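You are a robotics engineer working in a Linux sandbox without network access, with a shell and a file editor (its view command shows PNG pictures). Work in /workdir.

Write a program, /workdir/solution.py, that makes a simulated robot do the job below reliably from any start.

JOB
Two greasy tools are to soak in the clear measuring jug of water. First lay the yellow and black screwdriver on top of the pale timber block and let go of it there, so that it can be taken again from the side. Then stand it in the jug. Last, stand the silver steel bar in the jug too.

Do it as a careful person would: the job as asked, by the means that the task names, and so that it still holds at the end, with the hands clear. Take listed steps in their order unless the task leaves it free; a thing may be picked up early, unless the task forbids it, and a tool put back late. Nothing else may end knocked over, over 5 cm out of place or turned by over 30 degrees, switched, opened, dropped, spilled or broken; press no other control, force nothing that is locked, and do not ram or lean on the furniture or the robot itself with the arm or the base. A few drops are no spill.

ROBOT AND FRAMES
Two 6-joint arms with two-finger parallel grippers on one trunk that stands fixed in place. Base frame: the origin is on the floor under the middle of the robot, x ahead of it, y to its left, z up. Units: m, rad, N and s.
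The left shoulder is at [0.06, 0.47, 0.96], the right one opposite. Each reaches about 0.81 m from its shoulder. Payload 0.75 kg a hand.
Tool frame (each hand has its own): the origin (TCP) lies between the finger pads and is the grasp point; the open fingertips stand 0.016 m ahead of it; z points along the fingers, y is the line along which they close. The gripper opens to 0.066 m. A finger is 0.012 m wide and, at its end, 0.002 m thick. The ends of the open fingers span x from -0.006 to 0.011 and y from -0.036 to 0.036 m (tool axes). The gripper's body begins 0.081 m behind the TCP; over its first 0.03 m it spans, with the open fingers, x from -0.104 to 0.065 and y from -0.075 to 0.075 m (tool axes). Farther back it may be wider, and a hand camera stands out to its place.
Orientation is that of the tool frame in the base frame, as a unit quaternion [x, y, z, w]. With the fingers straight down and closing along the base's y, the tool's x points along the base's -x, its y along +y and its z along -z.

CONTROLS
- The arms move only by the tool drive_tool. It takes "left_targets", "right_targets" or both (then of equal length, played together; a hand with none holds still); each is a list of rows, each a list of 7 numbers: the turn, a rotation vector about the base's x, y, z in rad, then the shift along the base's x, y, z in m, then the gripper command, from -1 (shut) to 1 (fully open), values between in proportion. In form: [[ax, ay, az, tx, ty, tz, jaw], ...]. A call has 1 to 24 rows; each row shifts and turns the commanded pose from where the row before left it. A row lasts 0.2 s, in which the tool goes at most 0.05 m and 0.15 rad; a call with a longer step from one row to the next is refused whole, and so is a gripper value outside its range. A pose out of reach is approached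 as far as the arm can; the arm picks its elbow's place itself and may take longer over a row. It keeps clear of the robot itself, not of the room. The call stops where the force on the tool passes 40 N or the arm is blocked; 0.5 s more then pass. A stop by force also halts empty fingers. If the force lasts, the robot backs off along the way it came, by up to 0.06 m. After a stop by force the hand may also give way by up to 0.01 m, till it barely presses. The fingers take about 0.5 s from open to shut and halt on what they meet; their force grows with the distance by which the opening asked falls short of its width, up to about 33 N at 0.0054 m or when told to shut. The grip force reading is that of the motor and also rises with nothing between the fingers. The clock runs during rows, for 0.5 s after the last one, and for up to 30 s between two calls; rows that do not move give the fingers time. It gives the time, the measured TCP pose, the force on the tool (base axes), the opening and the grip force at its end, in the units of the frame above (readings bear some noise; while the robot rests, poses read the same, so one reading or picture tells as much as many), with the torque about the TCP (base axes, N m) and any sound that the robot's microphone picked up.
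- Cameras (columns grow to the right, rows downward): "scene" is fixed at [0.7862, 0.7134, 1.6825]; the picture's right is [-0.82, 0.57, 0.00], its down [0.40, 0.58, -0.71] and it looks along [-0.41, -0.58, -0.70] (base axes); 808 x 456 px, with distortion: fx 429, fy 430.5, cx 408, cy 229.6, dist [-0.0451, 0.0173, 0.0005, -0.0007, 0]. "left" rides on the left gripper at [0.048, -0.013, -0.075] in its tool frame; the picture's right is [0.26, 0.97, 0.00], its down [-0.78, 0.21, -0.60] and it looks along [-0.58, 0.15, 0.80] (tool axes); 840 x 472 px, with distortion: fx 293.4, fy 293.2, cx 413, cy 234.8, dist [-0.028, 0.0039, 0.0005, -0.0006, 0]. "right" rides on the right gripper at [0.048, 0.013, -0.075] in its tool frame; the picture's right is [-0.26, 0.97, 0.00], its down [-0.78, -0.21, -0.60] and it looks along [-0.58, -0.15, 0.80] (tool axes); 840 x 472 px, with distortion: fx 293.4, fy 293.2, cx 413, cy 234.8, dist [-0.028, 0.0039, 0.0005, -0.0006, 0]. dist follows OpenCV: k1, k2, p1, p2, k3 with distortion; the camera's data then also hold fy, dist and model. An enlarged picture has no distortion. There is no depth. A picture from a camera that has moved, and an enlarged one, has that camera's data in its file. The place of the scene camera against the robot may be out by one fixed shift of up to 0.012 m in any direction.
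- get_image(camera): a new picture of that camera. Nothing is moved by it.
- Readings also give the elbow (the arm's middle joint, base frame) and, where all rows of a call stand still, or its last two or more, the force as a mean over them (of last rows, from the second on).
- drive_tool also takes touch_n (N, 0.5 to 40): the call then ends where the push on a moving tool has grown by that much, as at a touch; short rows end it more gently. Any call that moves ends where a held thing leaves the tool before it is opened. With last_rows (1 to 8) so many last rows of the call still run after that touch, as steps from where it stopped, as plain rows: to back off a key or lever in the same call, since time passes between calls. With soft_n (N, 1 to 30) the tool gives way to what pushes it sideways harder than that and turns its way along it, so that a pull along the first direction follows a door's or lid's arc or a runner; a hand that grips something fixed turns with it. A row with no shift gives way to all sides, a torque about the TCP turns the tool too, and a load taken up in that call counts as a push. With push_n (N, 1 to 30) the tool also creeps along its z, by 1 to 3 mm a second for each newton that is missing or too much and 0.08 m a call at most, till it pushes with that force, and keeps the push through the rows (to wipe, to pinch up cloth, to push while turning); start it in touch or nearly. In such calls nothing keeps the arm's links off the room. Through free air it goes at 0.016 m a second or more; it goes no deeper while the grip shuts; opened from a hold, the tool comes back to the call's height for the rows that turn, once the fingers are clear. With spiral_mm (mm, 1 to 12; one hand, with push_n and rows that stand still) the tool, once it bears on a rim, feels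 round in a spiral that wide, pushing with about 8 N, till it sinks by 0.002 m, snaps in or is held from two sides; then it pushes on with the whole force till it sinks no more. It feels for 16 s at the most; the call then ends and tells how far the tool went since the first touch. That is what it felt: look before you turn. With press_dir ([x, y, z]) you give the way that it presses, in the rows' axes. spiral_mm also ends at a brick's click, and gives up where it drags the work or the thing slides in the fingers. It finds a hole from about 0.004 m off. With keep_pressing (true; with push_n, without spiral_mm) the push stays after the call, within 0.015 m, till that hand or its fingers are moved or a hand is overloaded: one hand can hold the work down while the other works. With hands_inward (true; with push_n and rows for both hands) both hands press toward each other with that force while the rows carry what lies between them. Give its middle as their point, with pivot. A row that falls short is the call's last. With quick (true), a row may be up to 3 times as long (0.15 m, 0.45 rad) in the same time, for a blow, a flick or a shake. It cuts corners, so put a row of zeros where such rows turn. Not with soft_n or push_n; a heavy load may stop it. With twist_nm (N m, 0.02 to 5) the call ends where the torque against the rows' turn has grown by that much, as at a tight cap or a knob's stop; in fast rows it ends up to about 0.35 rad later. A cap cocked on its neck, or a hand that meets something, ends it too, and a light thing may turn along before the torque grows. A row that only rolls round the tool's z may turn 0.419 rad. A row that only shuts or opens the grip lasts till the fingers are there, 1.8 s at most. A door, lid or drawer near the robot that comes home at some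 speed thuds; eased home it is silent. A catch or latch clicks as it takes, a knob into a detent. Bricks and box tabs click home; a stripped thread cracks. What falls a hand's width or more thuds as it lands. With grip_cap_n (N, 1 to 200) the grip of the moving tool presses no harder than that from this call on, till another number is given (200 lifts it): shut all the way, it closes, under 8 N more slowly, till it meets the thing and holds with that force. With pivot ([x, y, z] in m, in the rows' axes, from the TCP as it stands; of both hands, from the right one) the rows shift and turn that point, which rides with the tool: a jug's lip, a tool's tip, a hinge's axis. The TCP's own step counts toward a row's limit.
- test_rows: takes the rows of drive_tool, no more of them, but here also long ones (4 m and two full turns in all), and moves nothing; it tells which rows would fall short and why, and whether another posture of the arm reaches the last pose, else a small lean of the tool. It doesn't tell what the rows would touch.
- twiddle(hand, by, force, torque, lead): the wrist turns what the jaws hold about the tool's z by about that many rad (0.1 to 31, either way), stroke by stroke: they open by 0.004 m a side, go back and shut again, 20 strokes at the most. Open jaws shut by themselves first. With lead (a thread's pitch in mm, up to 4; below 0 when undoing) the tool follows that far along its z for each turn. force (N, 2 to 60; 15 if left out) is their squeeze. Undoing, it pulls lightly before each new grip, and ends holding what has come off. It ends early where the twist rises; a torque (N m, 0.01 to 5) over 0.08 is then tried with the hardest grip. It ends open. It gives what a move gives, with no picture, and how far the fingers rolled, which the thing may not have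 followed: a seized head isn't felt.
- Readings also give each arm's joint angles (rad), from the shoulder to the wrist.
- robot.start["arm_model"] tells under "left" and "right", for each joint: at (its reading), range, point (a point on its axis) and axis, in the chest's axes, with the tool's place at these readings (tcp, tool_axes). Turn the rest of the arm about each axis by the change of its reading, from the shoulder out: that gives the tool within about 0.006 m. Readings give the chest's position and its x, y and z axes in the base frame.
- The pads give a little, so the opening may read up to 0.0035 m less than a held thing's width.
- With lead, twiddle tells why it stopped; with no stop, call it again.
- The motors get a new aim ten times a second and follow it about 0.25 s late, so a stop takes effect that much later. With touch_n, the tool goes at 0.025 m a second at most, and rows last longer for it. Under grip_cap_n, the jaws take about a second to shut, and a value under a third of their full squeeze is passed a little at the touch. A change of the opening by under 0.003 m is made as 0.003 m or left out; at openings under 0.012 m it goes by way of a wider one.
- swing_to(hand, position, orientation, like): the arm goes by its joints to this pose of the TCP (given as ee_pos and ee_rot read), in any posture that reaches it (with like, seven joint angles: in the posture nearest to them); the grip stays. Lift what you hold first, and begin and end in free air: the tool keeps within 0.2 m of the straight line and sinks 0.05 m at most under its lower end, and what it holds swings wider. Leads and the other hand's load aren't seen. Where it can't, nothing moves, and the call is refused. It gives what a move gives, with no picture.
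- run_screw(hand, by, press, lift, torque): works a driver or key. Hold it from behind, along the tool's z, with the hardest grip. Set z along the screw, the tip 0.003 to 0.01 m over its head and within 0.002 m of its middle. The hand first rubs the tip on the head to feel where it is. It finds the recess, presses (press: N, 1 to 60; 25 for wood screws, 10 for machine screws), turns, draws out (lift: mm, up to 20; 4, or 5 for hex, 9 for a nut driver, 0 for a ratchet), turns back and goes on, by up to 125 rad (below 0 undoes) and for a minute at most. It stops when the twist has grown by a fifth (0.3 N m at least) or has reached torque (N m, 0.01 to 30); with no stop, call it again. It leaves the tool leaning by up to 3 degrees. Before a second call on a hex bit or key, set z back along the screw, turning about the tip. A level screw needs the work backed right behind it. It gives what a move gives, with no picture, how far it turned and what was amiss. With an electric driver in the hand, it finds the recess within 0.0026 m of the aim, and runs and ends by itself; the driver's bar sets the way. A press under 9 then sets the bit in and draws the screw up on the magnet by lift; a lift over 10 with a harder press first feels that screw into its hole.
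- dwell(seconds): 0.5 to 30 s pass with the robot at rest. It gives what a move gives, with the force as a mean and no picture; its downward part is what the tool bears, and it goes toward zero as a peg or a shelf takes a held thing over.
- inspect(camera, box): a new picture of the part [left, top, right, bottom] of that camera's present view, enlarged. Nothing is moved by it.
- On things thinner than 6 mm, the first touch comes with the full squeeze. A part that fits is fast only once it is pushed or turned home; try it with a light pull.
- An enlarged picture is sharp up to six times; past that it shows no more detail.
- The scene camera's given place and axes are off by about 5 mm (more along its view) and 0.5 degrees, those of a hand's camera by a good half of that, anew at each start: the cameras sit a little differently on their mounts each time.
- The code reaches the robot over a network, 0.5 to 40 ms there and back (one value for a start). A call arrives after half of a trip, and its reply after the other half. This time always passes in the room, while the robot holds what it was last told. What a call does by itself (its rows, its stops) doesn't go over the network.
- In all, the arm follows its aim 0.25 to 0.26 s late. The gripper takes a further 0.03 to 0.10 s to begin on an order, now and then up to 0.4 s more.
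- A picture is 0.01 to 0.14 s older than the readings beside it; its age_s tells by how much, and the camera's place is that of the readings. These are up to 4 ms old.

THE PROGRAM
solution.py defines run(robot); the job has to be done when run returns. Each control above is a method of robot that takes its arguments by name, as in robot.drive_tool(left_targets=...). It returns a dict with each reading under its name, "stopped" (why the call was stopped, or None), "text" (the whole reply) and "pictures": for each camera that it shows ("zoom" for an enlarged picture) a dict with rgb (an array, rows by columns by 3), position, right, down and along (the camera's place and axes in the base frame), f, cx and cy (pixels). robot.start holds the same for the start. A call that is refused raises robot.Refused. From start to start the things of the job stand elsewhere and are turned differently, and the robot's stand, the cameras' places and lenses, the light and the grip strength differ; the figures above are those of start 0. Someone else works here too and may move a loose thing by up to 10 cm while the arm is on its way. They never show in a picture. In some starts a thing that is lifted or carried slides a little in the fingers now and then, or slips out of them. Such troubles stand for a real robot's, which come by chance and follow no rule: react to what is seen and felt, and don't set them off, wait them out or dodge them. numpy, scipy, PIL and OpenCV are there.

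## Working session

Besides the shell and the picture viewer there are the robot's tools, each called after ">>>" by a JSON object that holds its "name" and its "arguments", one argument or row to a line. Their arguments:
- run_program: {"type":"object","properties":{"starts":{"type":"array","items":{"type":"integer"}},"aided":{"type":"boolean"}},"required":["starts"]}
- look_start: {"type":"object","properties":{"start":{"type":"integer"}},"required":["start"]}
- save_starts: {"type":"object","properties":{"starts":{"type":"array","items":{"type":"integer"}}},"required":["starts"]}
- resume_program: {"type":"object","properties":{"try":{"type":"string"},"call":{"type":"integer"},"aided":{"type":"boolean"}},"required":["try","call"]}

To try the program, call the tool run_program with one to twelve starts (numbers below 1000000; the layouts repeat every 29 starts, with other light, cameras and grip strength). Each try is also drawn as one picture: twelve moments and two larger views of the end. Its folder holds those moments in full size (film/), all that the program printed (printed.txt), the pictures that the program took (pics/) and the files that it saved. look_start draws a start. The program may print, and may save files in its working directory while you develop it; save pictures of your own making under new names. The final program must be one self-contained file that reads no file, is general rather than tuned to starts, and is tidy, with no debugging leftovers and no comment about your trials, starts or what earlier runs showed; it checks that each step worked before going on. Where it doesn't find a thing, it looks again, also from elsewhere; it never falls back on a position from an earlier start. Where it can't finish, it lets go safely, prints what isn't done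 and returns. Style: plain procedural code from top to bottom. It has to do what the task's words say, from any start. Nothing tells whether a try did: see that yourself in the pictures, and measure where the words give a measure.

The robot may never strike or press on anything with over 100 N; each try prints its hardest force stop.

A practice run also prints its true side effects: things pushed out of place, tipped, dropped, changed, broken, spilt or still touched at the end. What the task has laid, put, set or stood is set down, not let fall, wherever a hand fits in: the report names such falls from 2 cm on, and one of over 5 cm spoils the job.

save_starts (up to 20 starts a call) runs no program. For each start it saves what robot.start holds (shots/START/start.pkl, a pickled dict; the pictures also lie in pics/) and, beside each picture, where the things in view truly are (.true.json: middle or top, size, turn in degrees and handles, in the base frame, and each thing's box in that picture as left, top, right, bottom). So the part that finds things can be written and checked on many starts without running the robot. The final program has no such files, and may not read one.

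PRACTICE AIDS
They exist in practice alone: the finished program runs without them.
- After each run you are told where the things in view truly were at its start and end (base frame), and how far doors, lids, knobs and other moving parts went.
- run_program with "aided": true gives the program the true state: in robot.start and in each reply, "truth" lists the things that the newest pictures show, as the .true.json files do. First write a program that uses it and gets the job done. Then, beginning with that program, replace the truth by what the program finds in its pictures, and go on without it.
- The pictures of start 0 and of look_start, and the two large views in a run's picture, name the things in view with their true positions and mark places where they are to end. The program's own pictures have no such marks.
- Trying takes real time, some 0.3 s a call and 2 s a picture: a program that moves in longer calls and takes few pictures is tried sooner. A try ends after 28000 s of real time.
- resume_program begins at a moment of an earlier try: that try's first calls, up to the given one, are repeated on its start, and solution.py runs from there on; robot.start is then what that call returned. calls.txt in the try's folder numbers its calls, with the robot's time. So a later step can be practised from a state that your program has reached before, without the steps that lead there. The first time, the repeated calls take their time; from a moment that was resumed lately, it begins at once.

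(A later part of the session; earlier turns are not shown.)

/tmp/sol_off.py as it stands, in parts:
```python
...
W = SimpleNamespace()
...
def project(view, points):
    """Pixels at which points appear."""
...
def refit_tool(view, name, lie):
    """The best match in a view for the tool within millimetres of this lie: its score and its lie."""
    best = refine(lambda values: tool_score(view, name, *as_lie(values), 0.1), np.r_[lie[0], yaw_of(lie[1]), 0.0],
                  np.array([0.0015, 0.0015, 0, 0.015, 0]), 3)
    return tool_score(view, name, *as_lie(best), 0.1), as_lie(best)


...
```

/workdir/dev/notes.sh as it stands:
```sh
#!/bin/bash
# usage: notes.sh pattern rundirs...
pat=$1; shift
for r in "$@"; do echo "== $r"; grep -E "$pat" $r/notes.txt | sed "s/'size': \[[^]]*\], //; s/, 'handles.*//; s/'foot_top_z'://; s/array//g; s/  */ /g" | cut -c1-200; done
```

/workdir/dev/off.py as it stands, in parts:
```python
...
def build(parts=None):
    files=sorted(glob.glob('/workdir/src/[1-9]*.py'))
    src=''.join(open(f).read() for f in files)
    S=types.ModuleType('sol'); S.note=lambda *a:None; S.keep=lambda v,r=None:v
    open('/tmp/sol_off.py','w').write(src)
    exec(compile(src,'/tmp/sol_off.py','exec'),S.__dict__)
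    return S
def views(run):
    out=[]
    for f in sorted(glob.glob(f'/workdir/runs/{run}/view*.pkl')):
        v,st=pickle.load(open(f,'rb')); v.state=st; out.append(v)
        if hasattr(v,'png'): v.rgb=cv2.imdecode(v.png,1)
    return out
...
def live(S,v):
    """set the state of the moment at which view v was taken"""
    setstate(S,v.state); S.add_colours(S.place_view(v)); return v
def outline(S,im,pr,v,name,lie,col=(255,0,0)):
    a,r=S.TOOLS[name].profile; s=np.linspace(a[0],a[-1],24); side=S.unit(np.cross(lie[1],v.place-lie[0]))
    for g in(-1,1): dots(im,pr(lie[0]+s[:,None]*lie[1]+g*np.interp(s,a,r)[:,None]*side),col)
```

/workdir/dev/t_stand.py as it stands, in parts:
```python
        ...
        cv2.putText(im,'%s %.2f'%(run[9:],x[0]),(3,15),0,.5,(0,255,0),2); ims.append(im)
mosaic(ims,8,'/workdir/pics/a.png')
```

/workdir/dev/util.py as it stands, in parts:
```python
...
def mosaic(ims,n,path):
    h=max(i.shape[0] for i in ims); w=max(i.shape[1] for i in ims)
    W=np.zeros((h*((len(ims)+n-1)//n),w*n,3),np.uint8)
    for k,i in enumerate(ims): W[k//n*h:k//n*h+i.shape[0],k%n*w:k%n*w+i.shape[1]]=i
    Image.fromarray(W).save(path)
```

>>> {"name": "run_program", "arguments": {
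  "starts": [14,19,4,27,25,12],
  "aided": true
}}

```text
start 14: the program ran to its end; ended at 426 s after 189 calls; force stops 0; side effects: none; picture: runs/016_start14/film.png
truly, at the start (base frame, m): cross screwdriver middle [0.391, 0.403, 0.875], turned -65.0 degrees; small pale timber block middle [0.355, 0.101, 0.92], turned -176.0 degrees; measuring jug middle [0.583, -0.095, 0.932], turned 29.0 degrees; extension bar middle [0.327, -0.217, 0.869], turned -153.0 degrees; jog button middle [0.532, 0.186, 0.929], slid to -0.0 (shut 0.0, open 0.004); counter zero button middle [0.532, 0.144, 0.929], slid to -0.0 (shut 0.0, open 0.004); conveyor stop button middle [0.532, 0.228, 0.929], slid to -0.0 (shut 0.0, open 0.004); conveyor start button middle [0.532, 0.27, 0.929], slid to -0.0 (shut 0.0, open 0.004); line main switch middle [0.538, 0.092, 0.932], turned to 90.0 degrees (shut 0.0, open 90.0); speed dial middle [0.617, 0.16, 0.933], turned to 50.0 degrees (shut 0.0, open 100.0); conveyor emergency stop middle [0.63, 0.092, 0.951], slid to 0.0 (shut 0.0, open 0.008)
truly, at the end (base frame, m): cross screwdriver middle [0.559, -0.115, 0.951], turned 106.0 degrees; small pale timber block middle [0.355, 0.101, 0.92], turned -176.0 degrees; measuring jug middle [0.583, -0.095, 0.932], turned 29.0 degrees; extension bar middle [0.556, -0.09, 0.927], turned 28.0 degrees; conveyor start button middle [0.532, 0.27, 0.929], slid to -0.0 (shut 0.0, open 0.004)
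truly, parts that move: jog button slides from 0 (shut) to 4 (open) mm: -0 at the start, -0 to -0 on the way, -0 at the end; counter zero button slides from 0 (shut) to 4 (open) mm: -0 at the start, -0 to -0 on the way, -0 at the end; conveyor stop button slides from 0 (shut) to 4 (open) mm: -0 at the start, -0 to -0 on the way, -0 at the end; conveyor start button slides from 0 (shut) to 4 (open) mm: -0 at the start, -0 to -0 on the way, -0 at the end; line main switch turns from 0 (shut) to 90 (open) degrees: 90 at the start, 90 to 90 on the way, 90 at the end; speed dial turns from 0 (shut) to 100 (open) degrees: 50 at the start, 50 to 50 on the way, 50 at the end; conveyor emergency stop slides from 0 (shut) to 8 (open) mm: 0 at the start, 0 to 0 on the way, 0 at the end; syringe plunger slides from 0 (shut) to 66 (open) mm: -0 at the start, -0 to -0 on the way, -0 at the end

start 19: the program ran to its end; ended at 423 s after 191 calls; force stops 0; side effects: none; picture: runs/016_start19/film.png
truly, at the start (base frame, m): cross screwdriver middle [0.46, 0.407, 0.875], turned 98.0 degrees; small pale timber block middle [0.321, 0.047, 0.92], turned -95.0 degrees; measuring jug middle [0.619, -0.084, 0.932], turned -11.0 degrees; extension bar middle [0.388, -0.181, 0.869], turned -164.0 degrees; counter zero button middle [0.532, 0.194, 0.929], slid to -0.0 (shut 0.0, open 0.004); line main switch middle [0.538, 0.142, 0.932], turned to 90.0 degrees (shut 0.0, open 90.0); jog button middle [0.532, 0.236, 0.929], slid to -0.0 (shut 0.0, open 0.004); conveyor stop button middle [0.532, 0.278, 0.929], slid to -0.0 (shut 0.0, open 0.004); conveyor start button middle [0.532, 0.32, 0.929], slid to -0.0 (shut 0.0, open 0.004); conveyor emergency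 stop middle [0.63, 0.142, 0.951], slid to 0.0 (shut 0.0, open 0.008); speed dial middle [0.617, 0.21, 0.933], turned to 50.0 degrees (shut 0.0, open 100.0)
truly, at the end (base frame, m): cross screwdriver middle [0.611, -0.087, 0.952], turned 115.0 degrees; small pale timber block middle [0.321, 0.047, 0.92], turned -95.0 degrees; measuring jug middle [0.619, -0.084, 0.932], turned -11.0 degrees; extension bar middle [0.601, -0.064, 0.93], turned -161.0 degrees; conveyor start button middle [0.532, 0.32, 0.929], slid to -0.0 (shut 0.0, open 0.004); conveyor stop button middle [0.532, 0.278, 0.929], slid to -0.0 (shut 0.0, open 0.004); jog button middle [0.532, 0.236, 0.929], slid to -0.0 (shut 0.0, open 0.004)
truly, parts that move: counter zero button slides from 0 (shut) to 4 (open) mm: -0 at the start, -0 to -0 on the way, -0 at the end; line main switch turns from 0 (shut) to 90 (open) degrees: 90 at the start, 90 to 90 on the way, 90 at the end; jog button slides from 0 (shut) to 4 (open) mm: -0 at the start, -0 to -0 on the way, -0 at the end; conveyor stop button slides from 0 (shut) to 4 (open) mm: -0 at the start, -0 to -0 on the way, -0 at the end; conveyor start button slides from 0 (shut) to 4 (open) mm: -0 at the start, -0 to -0 on the way, -0 at the end; conveyor emergency stop slides from 0 (shut) to 8 (open) mm: 0 at the start, 0 to 0 on the way, 0 at the end; speed dial turns from 0 (shut) to 100 (open) degrees: 50 at the start, 50 to 50 on the way, 50 at the end; loading table right drawer slides from 0 (shut) to 340 (open) mm: 0 at the start, 0 to 0 on the way, 0 at the end

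start 4: the program ran to its end; ended at 513 s after 224 calls; force stops 0; side effects: none; picture: runs/016_start4/film.png
truly, at the start (base frame, m): cross screwdriver middle [0.494, 0.426, 0.875], turned -125.0 degrees; small pale timber block middle [0.313, 0.047, 0.92], turned 100.0 degrees; measuring jug middle [0.538, -0.048, 0.932], turned 58.0 degrees; extension bar middle [0.482, -0.189, 0.869], turned -179.0 degrees; counter zero button middle [0.582, 0.194, 0.929], slid to -0.0 (shut 0.0, open 0.004); jog button middle [0.582, 0.236, 0.929], slid to -0.0 (shut 0.0, open 0.004); line main switch middle [0.588, 0.142, 0.932], turned to 90.0 degrees (shut 0.0, open 90.0); conveyor stop button middle [0.582, 0.278, 0.929], slid to -0.0 (shut 0.0, open 0.004); conveyor start button middle [0.582, 0.32, 0.929], slid to -0.0 (shut 0.0, open 0.004); speed dial middle [0.667, 0.21, 0.933], turned to 50.0 degrees (shut 0.0, open 100.0)
truly, at the end (base frame, m): cross screwdriver middle [0.528, -0.055, 0.952], turned -44.0 degrees; small pale timber block middle [0.313, 0.047, 0.92], turned 100.0 degrees; measuring jug middle [0.539, -0.048, 0.932], turned 60.0 degrees; extension bar middle [0.539, -0.071, 0.929], turned -154.0 degrees; conveyor start button middle [0.582, 0.32, 0.929], slid to -0.0 (shut 0.0, open 0.004); conveyor stop button middle [0.582, 0.278, 0.929], slid to -0.0 (shut 0.0, open 0.004)
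truly, parts that move: counter zero button slides from 0 (shut) to 4 (open) mm: -0 at the start, -0 to -0 on the way, -0 at the end; jog button slides from 0 (shut) to 4 (open) mm: -0 at the start, -0 to -0 on the way, -0 at the end; line main switch turns from 0 (shut) to 90 (open) degrees: 90 at the start, 90 to 90 on the way, 90 at the end; conveyor stop button slides from 0 (shut) to 4 (open) mm: -0 at the start, -0 to -0 on the way, -0 at the end; conveyor start button slides from 0 (shut) to 4 (open) mm: -0 at the start, -0 to -0 on the way, -0 at the end; speed dial turns from 0 (shut) to 100 (open) degrees: 50 at the start, 50 to 50 on the way, 50 at the end; conveyor emergency stop slides from 0 (shut) to 8 (open) mm: 0 at the start, 0 to 0 on the way, 0 at the end; loading table right drawer slides from 0 (shut) to 340 (open) mm: 0 at the start, 0 to 0 on the way, 0 at the end
trouble: the screwdriver is no longer where it was
trouble: the screwdriver slipped out of the fingers

start 27: the program ran to its end; ended at 699 s after 284 calls; force stops 0; side effects: none; picture: runs/016_start27/film.png
truly, at the start (base frame, m): cross screwdriver middle [0.454, 0.338, 0.875], turned -60.0 degrees; small pale timber block middle [0.405, -0.036, 0.92], turned 100.0 degrees; measuring jug middle [0.691, -0.133, 0.932], turned -144.0 degrees; extension bar middle [0.394, -0.319, 0.869], turned -110.0 degrees
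truly, at the end (base frame, m): cross screwdriver middle [0.683, -0.134, 0.953], turned 93.0 degrees; small pale timber block middle [0.405, -0.036, 0.92], turned 100.0 degrees; measuring jug middle [0.691, -0.133, 0.932], turned -144.0 degrees; extension bar middle [0.691, -0.111, 0.928], turned 26.0 degrees
truly, parts that move: conveyor start button slides from 0 (shut) to 4 (open) mm: -0 at the start, -0 to -0 on the way, -0 at the end; conveyor stop button slides from 0 (shut) to 4 (open) mm: -0 at the start, -0 to -0 on the way, -0 at the end; jog button slides from 0 (shut) to 4 (open) mm: -0 at the start, -0 to -0 on the way, -0 at the end; counter zero button slides from 0 (shut) to 4 (open) mm: -0 at the start, -0 to -0 on the way, -0 at the end; line main switch turns from 0 (shut) to 90 (open) degrees: 90 at the start, 90 to 90 on the way, 90 at the end; speed dial turns from 0 (shut) to 100 (open) degrees: 50 at the start, 50 to 50 on the way, 50 at the end; conveyor emergency stop slides from 0 (shut) to 8 (open) mm: 0 at the start, 0 to 0 on the way, 0 at the end; loading table right drawer slides from 0 (shut) to 340 (open) mm: 0 at the start, 0 to 0 on the way, 0 at the end

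start 25: the program ran to its end; ended at 450 s after 204 calls; force stops 0; side effects: none; picture: runs/016_start25/film.png
truly, at the start (base frame, m): cross screwdriver middle [0.418, 0.389, 0.875], turned 48.0 degrees; small pale timber block middle [0.358, 0.105, 0.92], turned -124.0 degrees; measuring jug middle [0.602, -0.009, 0.932], turned 67.0 degrees; extension bar middle [0.4, -0.251, 0.869], turned -158.0 degrees; line main switch middle [0.588, 0.142, 0.932], turned to 90.0 degrees (shut 0.0, open 90.0); counter zero button middle [0.582, 0.194, 0.929], slid to -0.0 (shut 0.0, open 0.004); jog button middle [0.582, 0.236, 0.929], slid to -0.0 (shut 0.0, open 0.004); conveyor stop button middle [0.582, 0.278, 0.929], slid to -0.0 (shut 0.0, open 0.004)
truly, at the end (base frame, m): cross screwdriver middle [0.584, -0.027, 0.95], turned -10.0 degrees; small pale timber block middle [0.358, 0.105, 0.92], turned -124.0 degrees; measuring jug middle [0.602, -0.009, 0.932], turned 67.0 degrees; extension bar middle [0.611, -0.031, 0.928], turned 75.0 degrees; conveyor start button middle [0.582, 0.32, 0.929], slid to -0.0 (shut 0.0, open 0.004); conveyor stop button middle [0.582, 0.278, 0.929], slid to -0.0 (shut 0.0, open 0.004)
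truly, parts that move: line main switch turns from 0 (shut) to 90 (open) degrees: 90 at the start, 90 to 90 on the way, 90 at the end; counter zero button slides from 0 (shut) to 4 (open) mm: -0 at the start, -0 to -0 on the way, -0 at the end; jog button slides from 0 (shut) to 4 (open) mm: -0 at the start, -0 to -0 on the way, -0 at the end; conveyor stop button slides from 0 (shut) to 4 (open) mm: -0 at the start, -0 to -0 on the way, -0 at the end; conveyor start button slides from 0 (shut) to 4 (open) mm: -0 at the start, -0 to -0 on the way, -0 at the end; speed dial turns from 0 (shut) to 100 (open) degrees: 50 at the start, 50 to 50 on the way, 50 at the end; conveyor emergency stop slides from 0 (shut) to 8 (open) mm: 0 at the start, 0 to 0 on the way, 0 at the end; loading table right drawer slides from 0 (shut) to 340 (open) mm: 0 at the start, 0 to 0 on the way, 0 at the end

start 12: the program ran to its end; ended at 440 s after 190 calls; force stops 0; side effects: none; picture: runs/016_start12/film.png
truly, at the start (base frame, m): cross screwdriver middle [0.349, 0.323, 0.875], turned 139.0 degrees; small pale timber block middle [0.341, 0.027, 0.92], turned -116.0 degrees; measuring jug middle [0.551, -0.038, 0.932], turned 69.0 degrees; extension bar middle [0.407, -0.244, 0.869], turned -160.0 degrees; conveyor start button middle [0.532, 0.27, 0.929], slid to -0.0 (shut 0.0, open 0.004); conveyor stop button middle [0.532, 0.228, 0.929], slid to -0.0 (shut 0.0, open 0.004); jog button middle [0.532, 0.186, 0.929], slid to -0.0 (shut 0.0, open 0.004); syringe plunger middle [0.63, 0.572, 0.876], slid to -0.0 (shut 0.0, open 0.066)
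truly, at the end (base frame, m): cross screwdriver middle [0.538, -0.056, 0.953], turned -6.0 degrees; small pale timber block middle [0.341, 0.027, 0.92], turned -116.0 degrees; measuring jug middle [0.551, -0.038, 0.932], turned 69.0 degrees; extension bar middle [0.557, -0.057, 0.928], turned 86.0 degrees; conveyor start button middle [0.532, 0.27, 0.929], slid to -0.0 (shut 0.0, open 0.004); syringe plunger middle [0.63, 0.572, 0.876], slid to -0.0 (shut 0.0, open 0.066); conveyor stop button middle [0.532, 0.228, 0.929], slid to -0.0 (shut 0.0, open 0.004)
truly, parts that move: conveyor start button slides from 0 (shut) to 4 (open) mm: -0 at the start, -0 to -0 on the way, -0 at the end; conveyor stop button slides from 0 (shut) to 4 (open) mm: -0 at the start, -0 to -0 on the way, -0 at the end; jog button slides from 0 (shut) to 4 (open) mm: -0 at the start, -0 to -0 on the way, -0 at the end; syringe plunger slides from 0 (shut) to 66 (open) mm: -0 at the start, -0 to -0 on the way, -0 at the end; counter zero button slides from 0 (shut) to 4 (open) mm: -0 at the start, -0 to -0 on the way, -0 at the end; line main switch turns from 0 (shut) to 90 (open) degrees: 90 at the start, 90 to 90 on the way, 90 at the end; speed dial turns from 0 (shut) to 100 (open) degrees: 50 at the start, 50 to 50 on the way, 50 at the end; conveyor emergency stop slides from 0 (shut) to 8 (open) mm: 0 at the start, 0 to 0 on the way, 0 at the end
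```

```bash
cd /workdir; dev/notes.sh 'at release|at grasp|STOP|TROUBLE|before release|standing|refused|hold -?([5-9]|[0-9][0-9]) |hold -?[0-9] -?[1-9]' runs/016_* | sed -E 's/score 0.00 \[[^]]*\] \[[^]]*\]//; s/(score [0-9.]+) \[[^]]*\] \[[^]]*\]/\1/; s/screwdriver/sd/' | cut -c1-130
```

```text
== runs/016_start12
 90.5 at grasp [ 1.113 -1.247 0.776] [1.3, 1.0, 6.1]
 130.1 at release [-0.83 -1.153 -1.099] [13.0, -23.6, 6.6]
 130.1 before release sd #27  ERR [ 0. 1. -1.] yaw -0 {'tilt': 12, [0.977, 1.016]
 166.5 at grasp [ 0.512 -1.085 0.271] [-5.7, -11.8, -0.8]
 205.8 at release [-0.697 1.716 -0.562] [-14.3, -16.0, -5.6]
 205.8 before release sd #40  ERR [-6. 14.5 -5.1] yaw -7 {'tilt': 90, [0.862, 1.069]
 222.2 standing sd #42 score 0.72 ERR [-0.5 -2.2 -1.2] yaw -8 {'tilt': 89, [0.855, 1.05]
 242.1 at grasp [1.139 0.363 0.427] [1.5, 2.0, 6.1]
 289.4 at release [ 0.306 -0.375 1.524] [1.9, 1.8, 4.2]
 289.4 before release bar #55  ERR [-3.2 -0.7 -4. ] yaw 0 {'tilt': 0, [0.862, 0.881]}
 324.1 at grasp [ 1.428 -0.396 0.794] [-11.7, -6.7, 6.6]
 362.0 hold 6 0 bar #65 score 0.20 ERR [-0.4 -0.1 6.1] yaw 0 {'tilt': 110, [1.027, 1.175]}
 415.4 at release [-0.849 0.549 -0.718] [-20.8, -19.1, -9.1]
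 415.4 before release bar #73  ERR [ 7.1 -10. -4.5] yaw -2 {'tilt': 88, [0.864, 1.015]}
 434.7 standing sd #75 score 0.70 ERR [-2. -3.4 -0.1] yaw -8 {'tilt': 87, [0.855, 1.051]
 434.7 standing bar #75 score 0.84 ERR [-11.9 -25.3 7.9] yaw 46 {'tilt': 92, [0.861, 0.995]}
== runs/016_start14
 91.9 at grasp [-0.07 -0.88 -0.526] [1.2, 0.0, 6.9]
 135.7 hold 6 0 sd #24 score 0.98 ERR [ 2. 1.2 -5.7] yaw -1 {'tilt': 5, [1.042, 1.086]
 160.0 at release [-2.083 -2.109 -1.69 ] [3.8, -6.7, 8.7]
 160.0 before release sd #32  ERR [ 5. 3. -4.] yaw -1 {'tilt': 4, [0.979, 1.02]
 186.7 at grasp [-1.629 1.122 -0.97 ] [-1.8, -6.4, 3.1]
 239.0 at release [ 0.42 -0.147 -1.551] [-14.8, -6.3, -3.7]
 239.0 before release sd #45  ERR [ 8.9 -7.9 -3. ] yaw 4 {'tilt': 91, [0.86, 1.067]
 254.3 standing sd #47 score 0.88 ERR [1.3 2. 2.6] yaw -2 {'tilt': 115, [0.851, 1.051]
 274.2 at grasp [-1.028 0.143 0.013] [1.5, 2.1, 6.2]
 320.1 at release [-0.491 -0.141 0.356] [1.9, 1.0, 4.8]
 320.1 before release bar #60  ERR [-0.7 0.5 -3. ] yaw 0 {'tilt': 1, [0.861, 0.881]}
 361.0 at grasp [0.458 0.308 1.163] [-0.5, 3.0, 6.2]
 405.0 at release [-1.065 0.206 -2.111] [-2.0, -2.0, 4.3]
 405.0 before release bar #73  ERR [-12.1 8.1 -12.2] yaw 1 {'tilt': 92, [0.873, 1.024]}
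 420.1 standing sd #75 score 0.79 ERR [2.8 1.5 3.6] yaw -6 {'tilt': 115, [0.851, 1.051]
 420.1 standing bar #75 score 0.77 ERR [-1.3 -0.8 5.6] yaw -22 {'tilt': 123, [0.859, 0.996]}
== runs/016_start19
 92.4 at grasp [2.139 0.487 0.631] [3.4, 0.0, 5.3]
 139.5 at release [ 0.341 -0.799 2.202] [7.7, -8.6, 15.6]
 139.5 before release sd #36  ERR [1. 2. 0.] yaw -1 {'tilt': 0, [0.98, 1.011]
 180.4 at grasp [1.343 0.483 0.777] [0.6, -0.5, 5.3]
 230.6 at release [ 0.99 -0.98 -1.662] [-18.5, -12.9, -5.6]
 230.6 before release sd #49  ERR [ 11.2 -15.6 -6.6] yaw -2 {'tilt': 87, [0.862, 1.07]
 246.7 standing sd #51 score 0.56 ERR [ 4.4 -2.1 -0.7] yaw -12 {'tilt': 84, [0.858, 1.064]
 267.6 at grasp [0.473 0.546 2.099] [1.5, 2.1, 5.9]
 311.6 at release [ 1.75 -0.477 0.435] [1.6, 1.3, 4.7]
 311.6 before release bar #64  ERR [-3. -1.1 -3. ] yaw 0 {'tilt': 0, [0.861, 0.88]}
 356.8 at grasp [ 0.311 -0.712 0.255] [3.9, 0.7, 4.8]
 402.3 at release [ 1.811 -1.303 -1.765] [-22.4, -16.7, -6.5]
 402.3 before release bar #77  ERR [ 8.8 4. -14.1] yaw 2 {'tilt': 80, [0.873, 1.025]}
 417.6 standing sd #79 score 0.53 ERR [ 3.8 -1.1 1.2] yaw -10 {'tilt': 101, [0.852, 1.052]
 417.6 standing bar #79 score 0.97 ERR [6.7 8.7 0.5] yaw -27 {'tilt': 55, [0.863, 0.997]}
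== runs/016_start25
 86.7 at grasp [ 0.527 -0.467 -0.016] [3.4, 0.1, 4.9]
 130.5 at release [ 1.667 -0.382 -1.445] [12.5, -18.4, 4.6]
 130.5 before release sd #27  ERR [-2. -1. 0.] yaw 0 {'tilt': 1, [0.979, 1.012]
 167.2 at grasp [ 0.281 -0.135 -0.121] [-6.8, -16.7, -1.3]
 205.8 at release [-1.503 0.525 2.31 ] [-21.2, -16.9, -7.1]
 205.8 before release sd #40  ERR [-6.2 10.2 -8.3] yaw -6 {'tilt': 91, [0.864, 1.071]
 222.8 standing sd #42 score 0.69 ERR [ 1.1 -1.2 1.1] yaw 2 {'tilt': 118, [0.852, 1.048]
 243.0 at grasp [ 0.059 0.85 -0.899] [13.6, 7.5, -3.1]
 288.2 at release [2.769 0.629 0.244] [2.3, 1.9, 7.8]
 288.2 before release bar #55  ERR [-4. 0.1 -2. ] yaw 0 {'tilt': 4, [0.859, 0.881]}
 321.6 at grasp [ 0.635 -0.105 0.444] [-7.7, -10.9, 4.4]
 357.7 at release [ 1.553 -0.495 -0.971] [-1.2, 1.3, 5.8]
 357.7 before release bar #68  ERR [-7.7 1.5 -1. ] yaw 0 {'tilt': 1, [0.86, 0.879]}
 383.6 at grasp [ 1.738 -0.516 0.322] [-7.9, -10.7, 4.0]
 413.1 hold 6 0 bar #78 score 0.09 ERR [ 1.5 -0.7 4.1] yaw 0 {'tilt': 108, [1.026, 1.175]}
 427.5 at release [ 1.506 -2.414 -3.256] [-26.4, -13.8, -4.4]
 427.5 before release bar #81  ERR [ 8.1 -13.1 -10.4] yaw 32 {'tilt': 96, [0.87, 1.022]}
 443.8 standing sd #83 score 0.71 ERR [ 1.8 -0.8 1.7] yaw 2 {'tilt': 118, [0.852, 1.048]
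 443.8 standing bar #83 score 0.87 ERR [ -5.3 -23.7 9. ] yaw -0 {'tilt': 121, [0.859, 0.998]}
== runs/016_start27
 102.0 at grasp [ 0.544 -0.128 1.118] [0.5, -0.4, 6.6]
 144.7 at release [-0.688 -1.872 -5.573] [0.9, -1.6, 5.5]
 144.7 before release sd #27  ERR [-0.8 2.5 -2. ] yaw 0 {'tilt': 20, [0.973, 1.02]
 169.8 at grasp [-1.643 0.62 -0.371] [-10.0, -14.4, -3.2]
 218.0 at release [-1.039 -0.369 -2.007] [-32.6, -11.1, -6.4]
 218.0 before release sd #40  ERR [ 6.4 -6. -8.3] yaw -2 {'tilt': 94, [0.862, 1.07]
 236.5 standing sd #42 score 0.65 ERR [0.8 0.7 3.2] yaw -2 {'tilt': 110, [0.851, 1.054]
 267.1 at grasp [0.784 1.533 1.315] [3.4, 1.1, 7.0]
 316.9 at release [0.724 0.103 1.016] [3.3, 2.4, 5.9]
 316.9 before release bar #55  ERR [-0.1 2.3 -3. ] yaw 0 {'tilt': 2, [0.861, 0.881]}
 354.1 at grasp [-0.192 -0.443 0.757] [-11.0, -6.8, 4.3]
 419.4 at release [1.271 1.849 1.939] [3.2, -1.2, 6.4]
 419.4 before release bar #68  ERR [-2.2 -1.3 -3. ] yaw 1 {'tilt': 2, [0.86, 0.882]}
 456.0 at grasp [-0.235 0.122 -0.182] [3.3, 2.4, 5.1]
 501.1 hold 6 0 bar #78 score 0.24 ERR [3.1 1.4 6.4] yaw 1 {'tilt': 116, [1.026, 1.17]}
 553.5 at release [0.93 2.362 2.782] [4.7, 0.2, 7.1]
 553.5 before release bar #86  ERR [-0.1 -2.2 -4. ] yaw 0 {'tilt': 13, [0.858, 0.885]}
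 586.2 at grasp [-1.142 1.97 -0.168] [-19.6, -0.2, 1.3]
 630.9 hold 6 0 bar #96 score 0.25 ERR [2.9 3. 2.9] yaw 0 {'tilt': 117, [1.031, 1.174]}
 672.2 at release [-1.195 0.5 2.914] [-30.0, -21.1, -8.3]
 672.2 before release bar #104  ERR [ -5.7 -1.1 -11. ] yaw -3 {'tilt': 96, [0.869, 1.021]}
 694.0 standing sd #106 score 0.61 ERR [-1.1 -3.4 4.4] yaw 3 {'tilt': 112, [0.851, 1.054]
 694.0 standing bar #106 score 0.87 ERR [-19.7 -33.7 5.8] yaw -80 {'tilt': 122, [0.859, 0.997]}
== runs/016_start4
 93.9 at grasp [ 1.709 -0.423 0.233] [2.0, 0.9, 5.2]
 132.9 hold 10 0 sd #24 score 0.63 ERR [-0.3 1.3 -1.9] yaw 0 {'tilt': 10, [1.025, 1.083]
 161.5 at release [-0.433 -2.702 1.574] [9.7, -20.2, 6.0]
 161.5 before release sd #32  ERR [ 0.4 3.4 -4. ] yaw 0 {'tilt': 9, [0.975, 1.022]
 185.6 TROUBLE the sd is no longer where it was
 225.4 at grasp [-0.698 -0.337 -0.569] [-5.5, -15.9, -0.9]
 236.4 STOP left stopped in row 1 (right hand): the held thing left the tool; the commanded pose is now the measured one [0.192 0.
 237.9 TROUBLE the sd slipped out of the fingers
 282.3 at grasp [ 0.572 0.135 -0.751] [-3.5, -15.2, -2.8]
 319.9 at release [0.649 0.063 3.041] [-16.9, -14.0, -5.9]
 319.9 before release sd #56  ERR [-9.3 20.6 -8.6] yaw -5 {'tilt': 84, [0.863, 1.072]
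 338.2 standing sd #58 score 0.68 ERR [ 2.4 6.2 -1. ] yaw 11 {'tilt': 78, [0.858, 1.064]
 362.8 at grasp [ 0.426 -0.311 0.961] [2.2, 2.9, 6.8]
 409.2 at release [-0.032 0.457 0.237] [0.8, -0.2, 4.4]
 409.2 before release bar #71  ERR [ 1.5 1. -2. ] yaw 0 {'tilt': 2, [0.86, 0.88]}
 445.6 at grasp [0.165 1.306 0.842] [-0.7, 2.7, 6.5]
 490.4 at release [-1.098 0.568 -0.856] [-15.9, -13.1, -4.0]
 490.4 before release bar #84  ERR [ 15.1 5.4 -13.3] yaw 3 {'tilt': 79, [0.871, 1.023]}
 507.2 standing sd #86 score 0.59 ERR [-0.4 6.2 3.5] yaw 8 {'tilt': 93, [0.855, 1.05]
 507.2 standing bar #86 score 0.86 ERR [15.6 9.9 2.6] yaw -102 {'tilt': 53, [0.863, 0.995]}
```

```bash
cd /workdir && dev/notes.sh 'take.*bar|set_down bar|gripped|hold.*bar' runs/016_start{25,27} | sed -E 's/(score [0-9.-]+) \[[^]]*\] \[[^]]*\]/\1/' | awk '$1>290 || /==/' | cut -c1-190;  dev/notes.sh 'pregrasp s|close s' runs/016_start4
```

```text
== runs/016_start25
 307.1 take right bar cost 7.0 (([-0.045, -0. , 0.05 ]), ([-0.766, -0. , 0.643]))
 322.7 gripped 0.0169 [-0.043 0. 0.049] [-0.765 -0. 0.644] [-6.4, -11.0, 2.8]
 328.9 hold 2 0 bar #62 score 0.76 ERR [-5. -0.8 -4.4] yaw 0 {'tilt': 2, [0.895, 0.915]}
 337.8 set_down bar cost 45.0 (([ 0.617, -0.035, 0.934]), ([-0.111, 0.338, -0.935])) [-1.254 0.012 0.022 0.089 0.007 0.142 0.162 0.006]
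 337.8 set_down bar cost 0.6 (([ 0.391, -0.148, 0.868]), ([ 1., 0., -0.])) [-1.254 0.012 0.022 0.089 0.007 0.142 0.162 0.006]
 345.5 hold 2 0 bar #65 score 0.74 ERR [-4.7 1. -2.9] yaw 0 {'tilt': 1, [0.917, 0.937]}
 372.0 take right bar cost 7.0 (([-0.05 , -0. , 0.043]), ([-0.848, -0. , 0.53 ]))
 384.8 gripped 0.0167 [-0.048 0. 0.043] [-0.847 0. 0.532] [-7.1, -9.1, 2.1]
 391.0 hold 4 0 bar #75 score 0.73 ERR [-5.1 -0.6 -4.4] yaw 0 {'tilt': 5, [0.886, 0.917]}
 400.4 set_down bar cost 5.9 (([ 0.62 , -0.034, 0.936]), ([-0.191, 0.229, -0.954])) [-0.876 0. 0.018 0.216 0.014 0.382 0.233 0.02 ]
 413.1 hold 6 0 bar #78 score 0.09 ERR [ 1.5 -0.7 4.1] yaw 0 {'tilt': 108, [1.026, 1.175]}
== runs/016_start27
 302.9 hold 3 0 bar #52 score 0.80 ERR [-0.1 0.7 -1.9] yaw 1 {'tilt': 2, [0.924, 0.945]}
 331.3 take right bar cost 7.4 (([0.049, 0. , 0.05 ]), ([ 0.766, -0. , 0.643]))
 355.3 gripped 0.0168 [ 0.048 -0. 0.05 ] [0.768 0. 0.64 ] [-8.7, -5.7, 2.4]
 362.9 hold 0 0 bar #62 score 0.92 ERR [-2.1 1.3 -5. ] yaw 0 {'tilt': 2, [0.898, 0.918]}
 372.4 set_down bar cost 44.5 (([ 0.691, -0.108, 0.934]), ([ 0.353, 0.033, -0.935])) [-3.047 0.008 -0.014 0.072 0.004 -0.35 0.358 0.007]
 372.4 set_down bar cost 0.6 (([ 0.486, -0.26 , 0.868]), ([ 0.5 , 0.866, -0. ])) [-3.047 0.008 -0.014 0.072 0.004 -0.35 0.358 0.007]
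 400.0 hold -3 0 bar #65 score 1.05 ERR [ 0.5 0.9 -0.8] yaw 0 {'tilt': 2, [0.919, 0.941]}
 440.4 take right bar cost 7.5 (([-0.045, 0. , 0.05 ]), ([-0.766, -0. , 0.643]))
 457.1 gripped 0.017 [-0.045 -0. 0.05 ] [-0.769 0. 0.64 ] [0.4, 0.7, 7.7]
 469.5 hold 0 0 bar #75 score 0.74 ERR [-1.9 0.5 -6.7] yaw 0 {'tilt': 12, [0.897, 0.919]}
 484.5 set_down bar cost 6.5 (([ 0.694, -0.099, 0.934]), ([ 0.346, 0.007, -0.938])) [ 3.161 0.01 -0.022 0.195 0.014 -0.169 0.28 0.02 ]
 501.1 hold 6 0 bar #78 score 0.24 ERR [3.1 1.4 6.4] yaw 1 {'tilt': 116, [1.026, 1.17]}
 513.4 set_down bar cost 44.9 (([ 0.689, -0.103, 0.935]), ([ 0.307, 0.006, -0.952])) [-3.122 0.001 -0.018 0.092 0.012 -0.17 0.257 0.016]
 513.4 set_down bar cost 0.9 (([ 0.565, -0.228, 0.868]), ([ 0.174, 0.985, -0. ])) [-3.122 0.001 -0.018 0.092 0.012 -0.17 0.257 0.016]
 535.5 hold 0 0 bar #83 score 1.02 ERR [ 0.2 -0.6 -2.8] yaw 0 {'tilt': 12, [0.926, 0.955]}
 572.6 take right bar cost 7.4 (([-0.045, 0. , 0.05 ]), ([-0.766, -0. , 0.643]))
 587.4 gripped 0.0168 [-0.044 -0. 0.049] [-0.768 -0. 0.64 ] [-19.0, -0.4, 1.8]
 599.1 hold 0 0 bar #93 score 0.88 ERR [-2.1 2.3 -7.4] yaw 2 {'tilt': 10, [0.895, 0.916]}
 612.9 set_down bar cost 6.0 (([ 0.687, -0.107, 0.935]), ([ 0.319, 0.061, -0.946])) [-2.952 0.004 -0.017 0.195 0.013 -0.175 0.299 0.018]
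 630.9 hold 6 0 bar #96 score 0.25 ERR [2.9 3. 2.9] yaw 0 {'tilt': 117, [1.031, 1.174]}
 643.2 set_down bar cost 7.1 (([ 0.689, -0.111, 0.934]), ([ 0.342, 0.11 , -0.933])) [ 3.452 0.009 -0.015 0.185 0.011 -0.27 0.291 -0.001]
 655.1 hold 0 0 bar #101 score 0.41 ERR [3.9 4.2 2.3] yaw -1 {'tilt': 113, [1.022, 1.167]}
== runs/016_start4
 80.2 close screwdriver #16 score 0.95 [0.491 0.425 0.875] [-0.589 -0.808 -0. ] ERR [-1.7 0.7 0. ] yaw -1 {'tilt': 0, [0.86, 0.891]
 90.3 pregrasp screwdriver #17 score 0.81 [0.493 0.429 0.875] [-0.592 -0.806 -0. ] ERR [0.2 5. 0. ] yaw -1 {'tilt': 0, [0.86, 0.891]
 92.1 pregrasp screwdriver #18 score 0.75 [0.493 0.43 0.875] [-0.584 -0.812 -0. ] ERR [0.5 5.9 0. ] yaw -1 {'tilt': 0, [0.86, 0.891]
 175.6 close screwdriver #34 score 0.91 [0.327 0.076 0.995] [ 0.789 0.614 -0. ] ERR [-1.1 -1. 0. ] yaw -1 {'tilt': 0, [0.98, 1.011]
 183.9 pregrasp screwdriver #35 score 0.44 [0.32 0.072 0.995] [ 0.767 0.641 -0. ] ERR [-7.7 -5.3 0. ] yaw 1 {'tilt': 0, [0.98, 1.011]
 185.6 pregrasp screwdriver #36 score 0.22 [0.325 0.073 0.995] [ 0.782 0.624 -0. ] ERR [-2.5 -4.6 0. ] yaw -0 {'tilt': 0, [0.98, 1.011]
 204.2 close screwdriver #38 score 0.90 [0.328 0.076 0.995] [ 0.792 0.61 -0. ] ERR [-0.2 -1.3 0. ] yaw -1 {'tilt': 0, [0.98, 1.011]
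 221.8 pregrasp screwdriver #39 score 0.83 [0.328 0.075 0.995] [ 0.796 0.605 -0. ] ERR [-0.4 -2.2 0. ] yaw -2 {'tilt': 0, [0.98, 1.011]
 223.6 pregrasp screwdriver #40 score 0.81 [0.328 0.076 0.995] [ 0.791 0.612 -0. ] ERR [-0.1 -1.5 0. ] yaw -1 {'tilt': 0, [0.98, 1.011]
 260.6 close screwdriver #45 score 0.91 [0.32 0.076 0.995] [ 0.807 0.59 -0. ] ERR [-1.2 -2.2 0. ] yaw -1 {'tilt': 0, [0.98, 1.011]
 277.8 pregrasp screwdriver #46 score 0.76 [0.323 0.076 0.995] [ 0.825 0.565 -0. ] ERR [ 2. -2.8 0. ] yaw -3 {'tilt': 0, [0.98, 1.011]
 279.6 pregrasp screwdriver #47 score 0.73 [0.319 0.076 0.995] [ 0.804 0.594 -0. ] ERR [-1.5 -2.9 0. ] yaw -1 {'tilt': 0, [0.98, 1.011]
```

```bash
cd /workdir/dev && cat > v_pre.py <<'EOF'
from off import *
S=build(); W=S.W
ims=[]
for run in sys.argv[2:]:
  run=os.path.basename(run)
  for v in views(run):
    if v.tag.startswith('pregrasp'):
        live(S,v); name=v.tag.split()[1]; sc,lie=S.refit_tool(v,name,W.tools[name])
        if not eval(sys.argv[1]): continue
        im=v.rgb.copy(); outline(S,im,lambda P:S.project(v,P),v,name,W.tools[name]); outline(S,im,lambda P:S.project(v,P),v,name,lie,(0,255,0))
        im=np.ascontiguousarray(im[:400,180:660]); cv2.putText(im,'%s %d %.2f'%(run[9:],v.number,sc),(3,15),0,.5,(0,255,0),2); ims.append(im)
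mosaic(ims,min(4,len(ims)),'/workdir/pics/a.png')
EOF
rm -f ../pics/a.png; python v_pre.py 'sc<.5' ../runs/016* ../runs/014_start{5,18,27}
```

```text
(no output)
```

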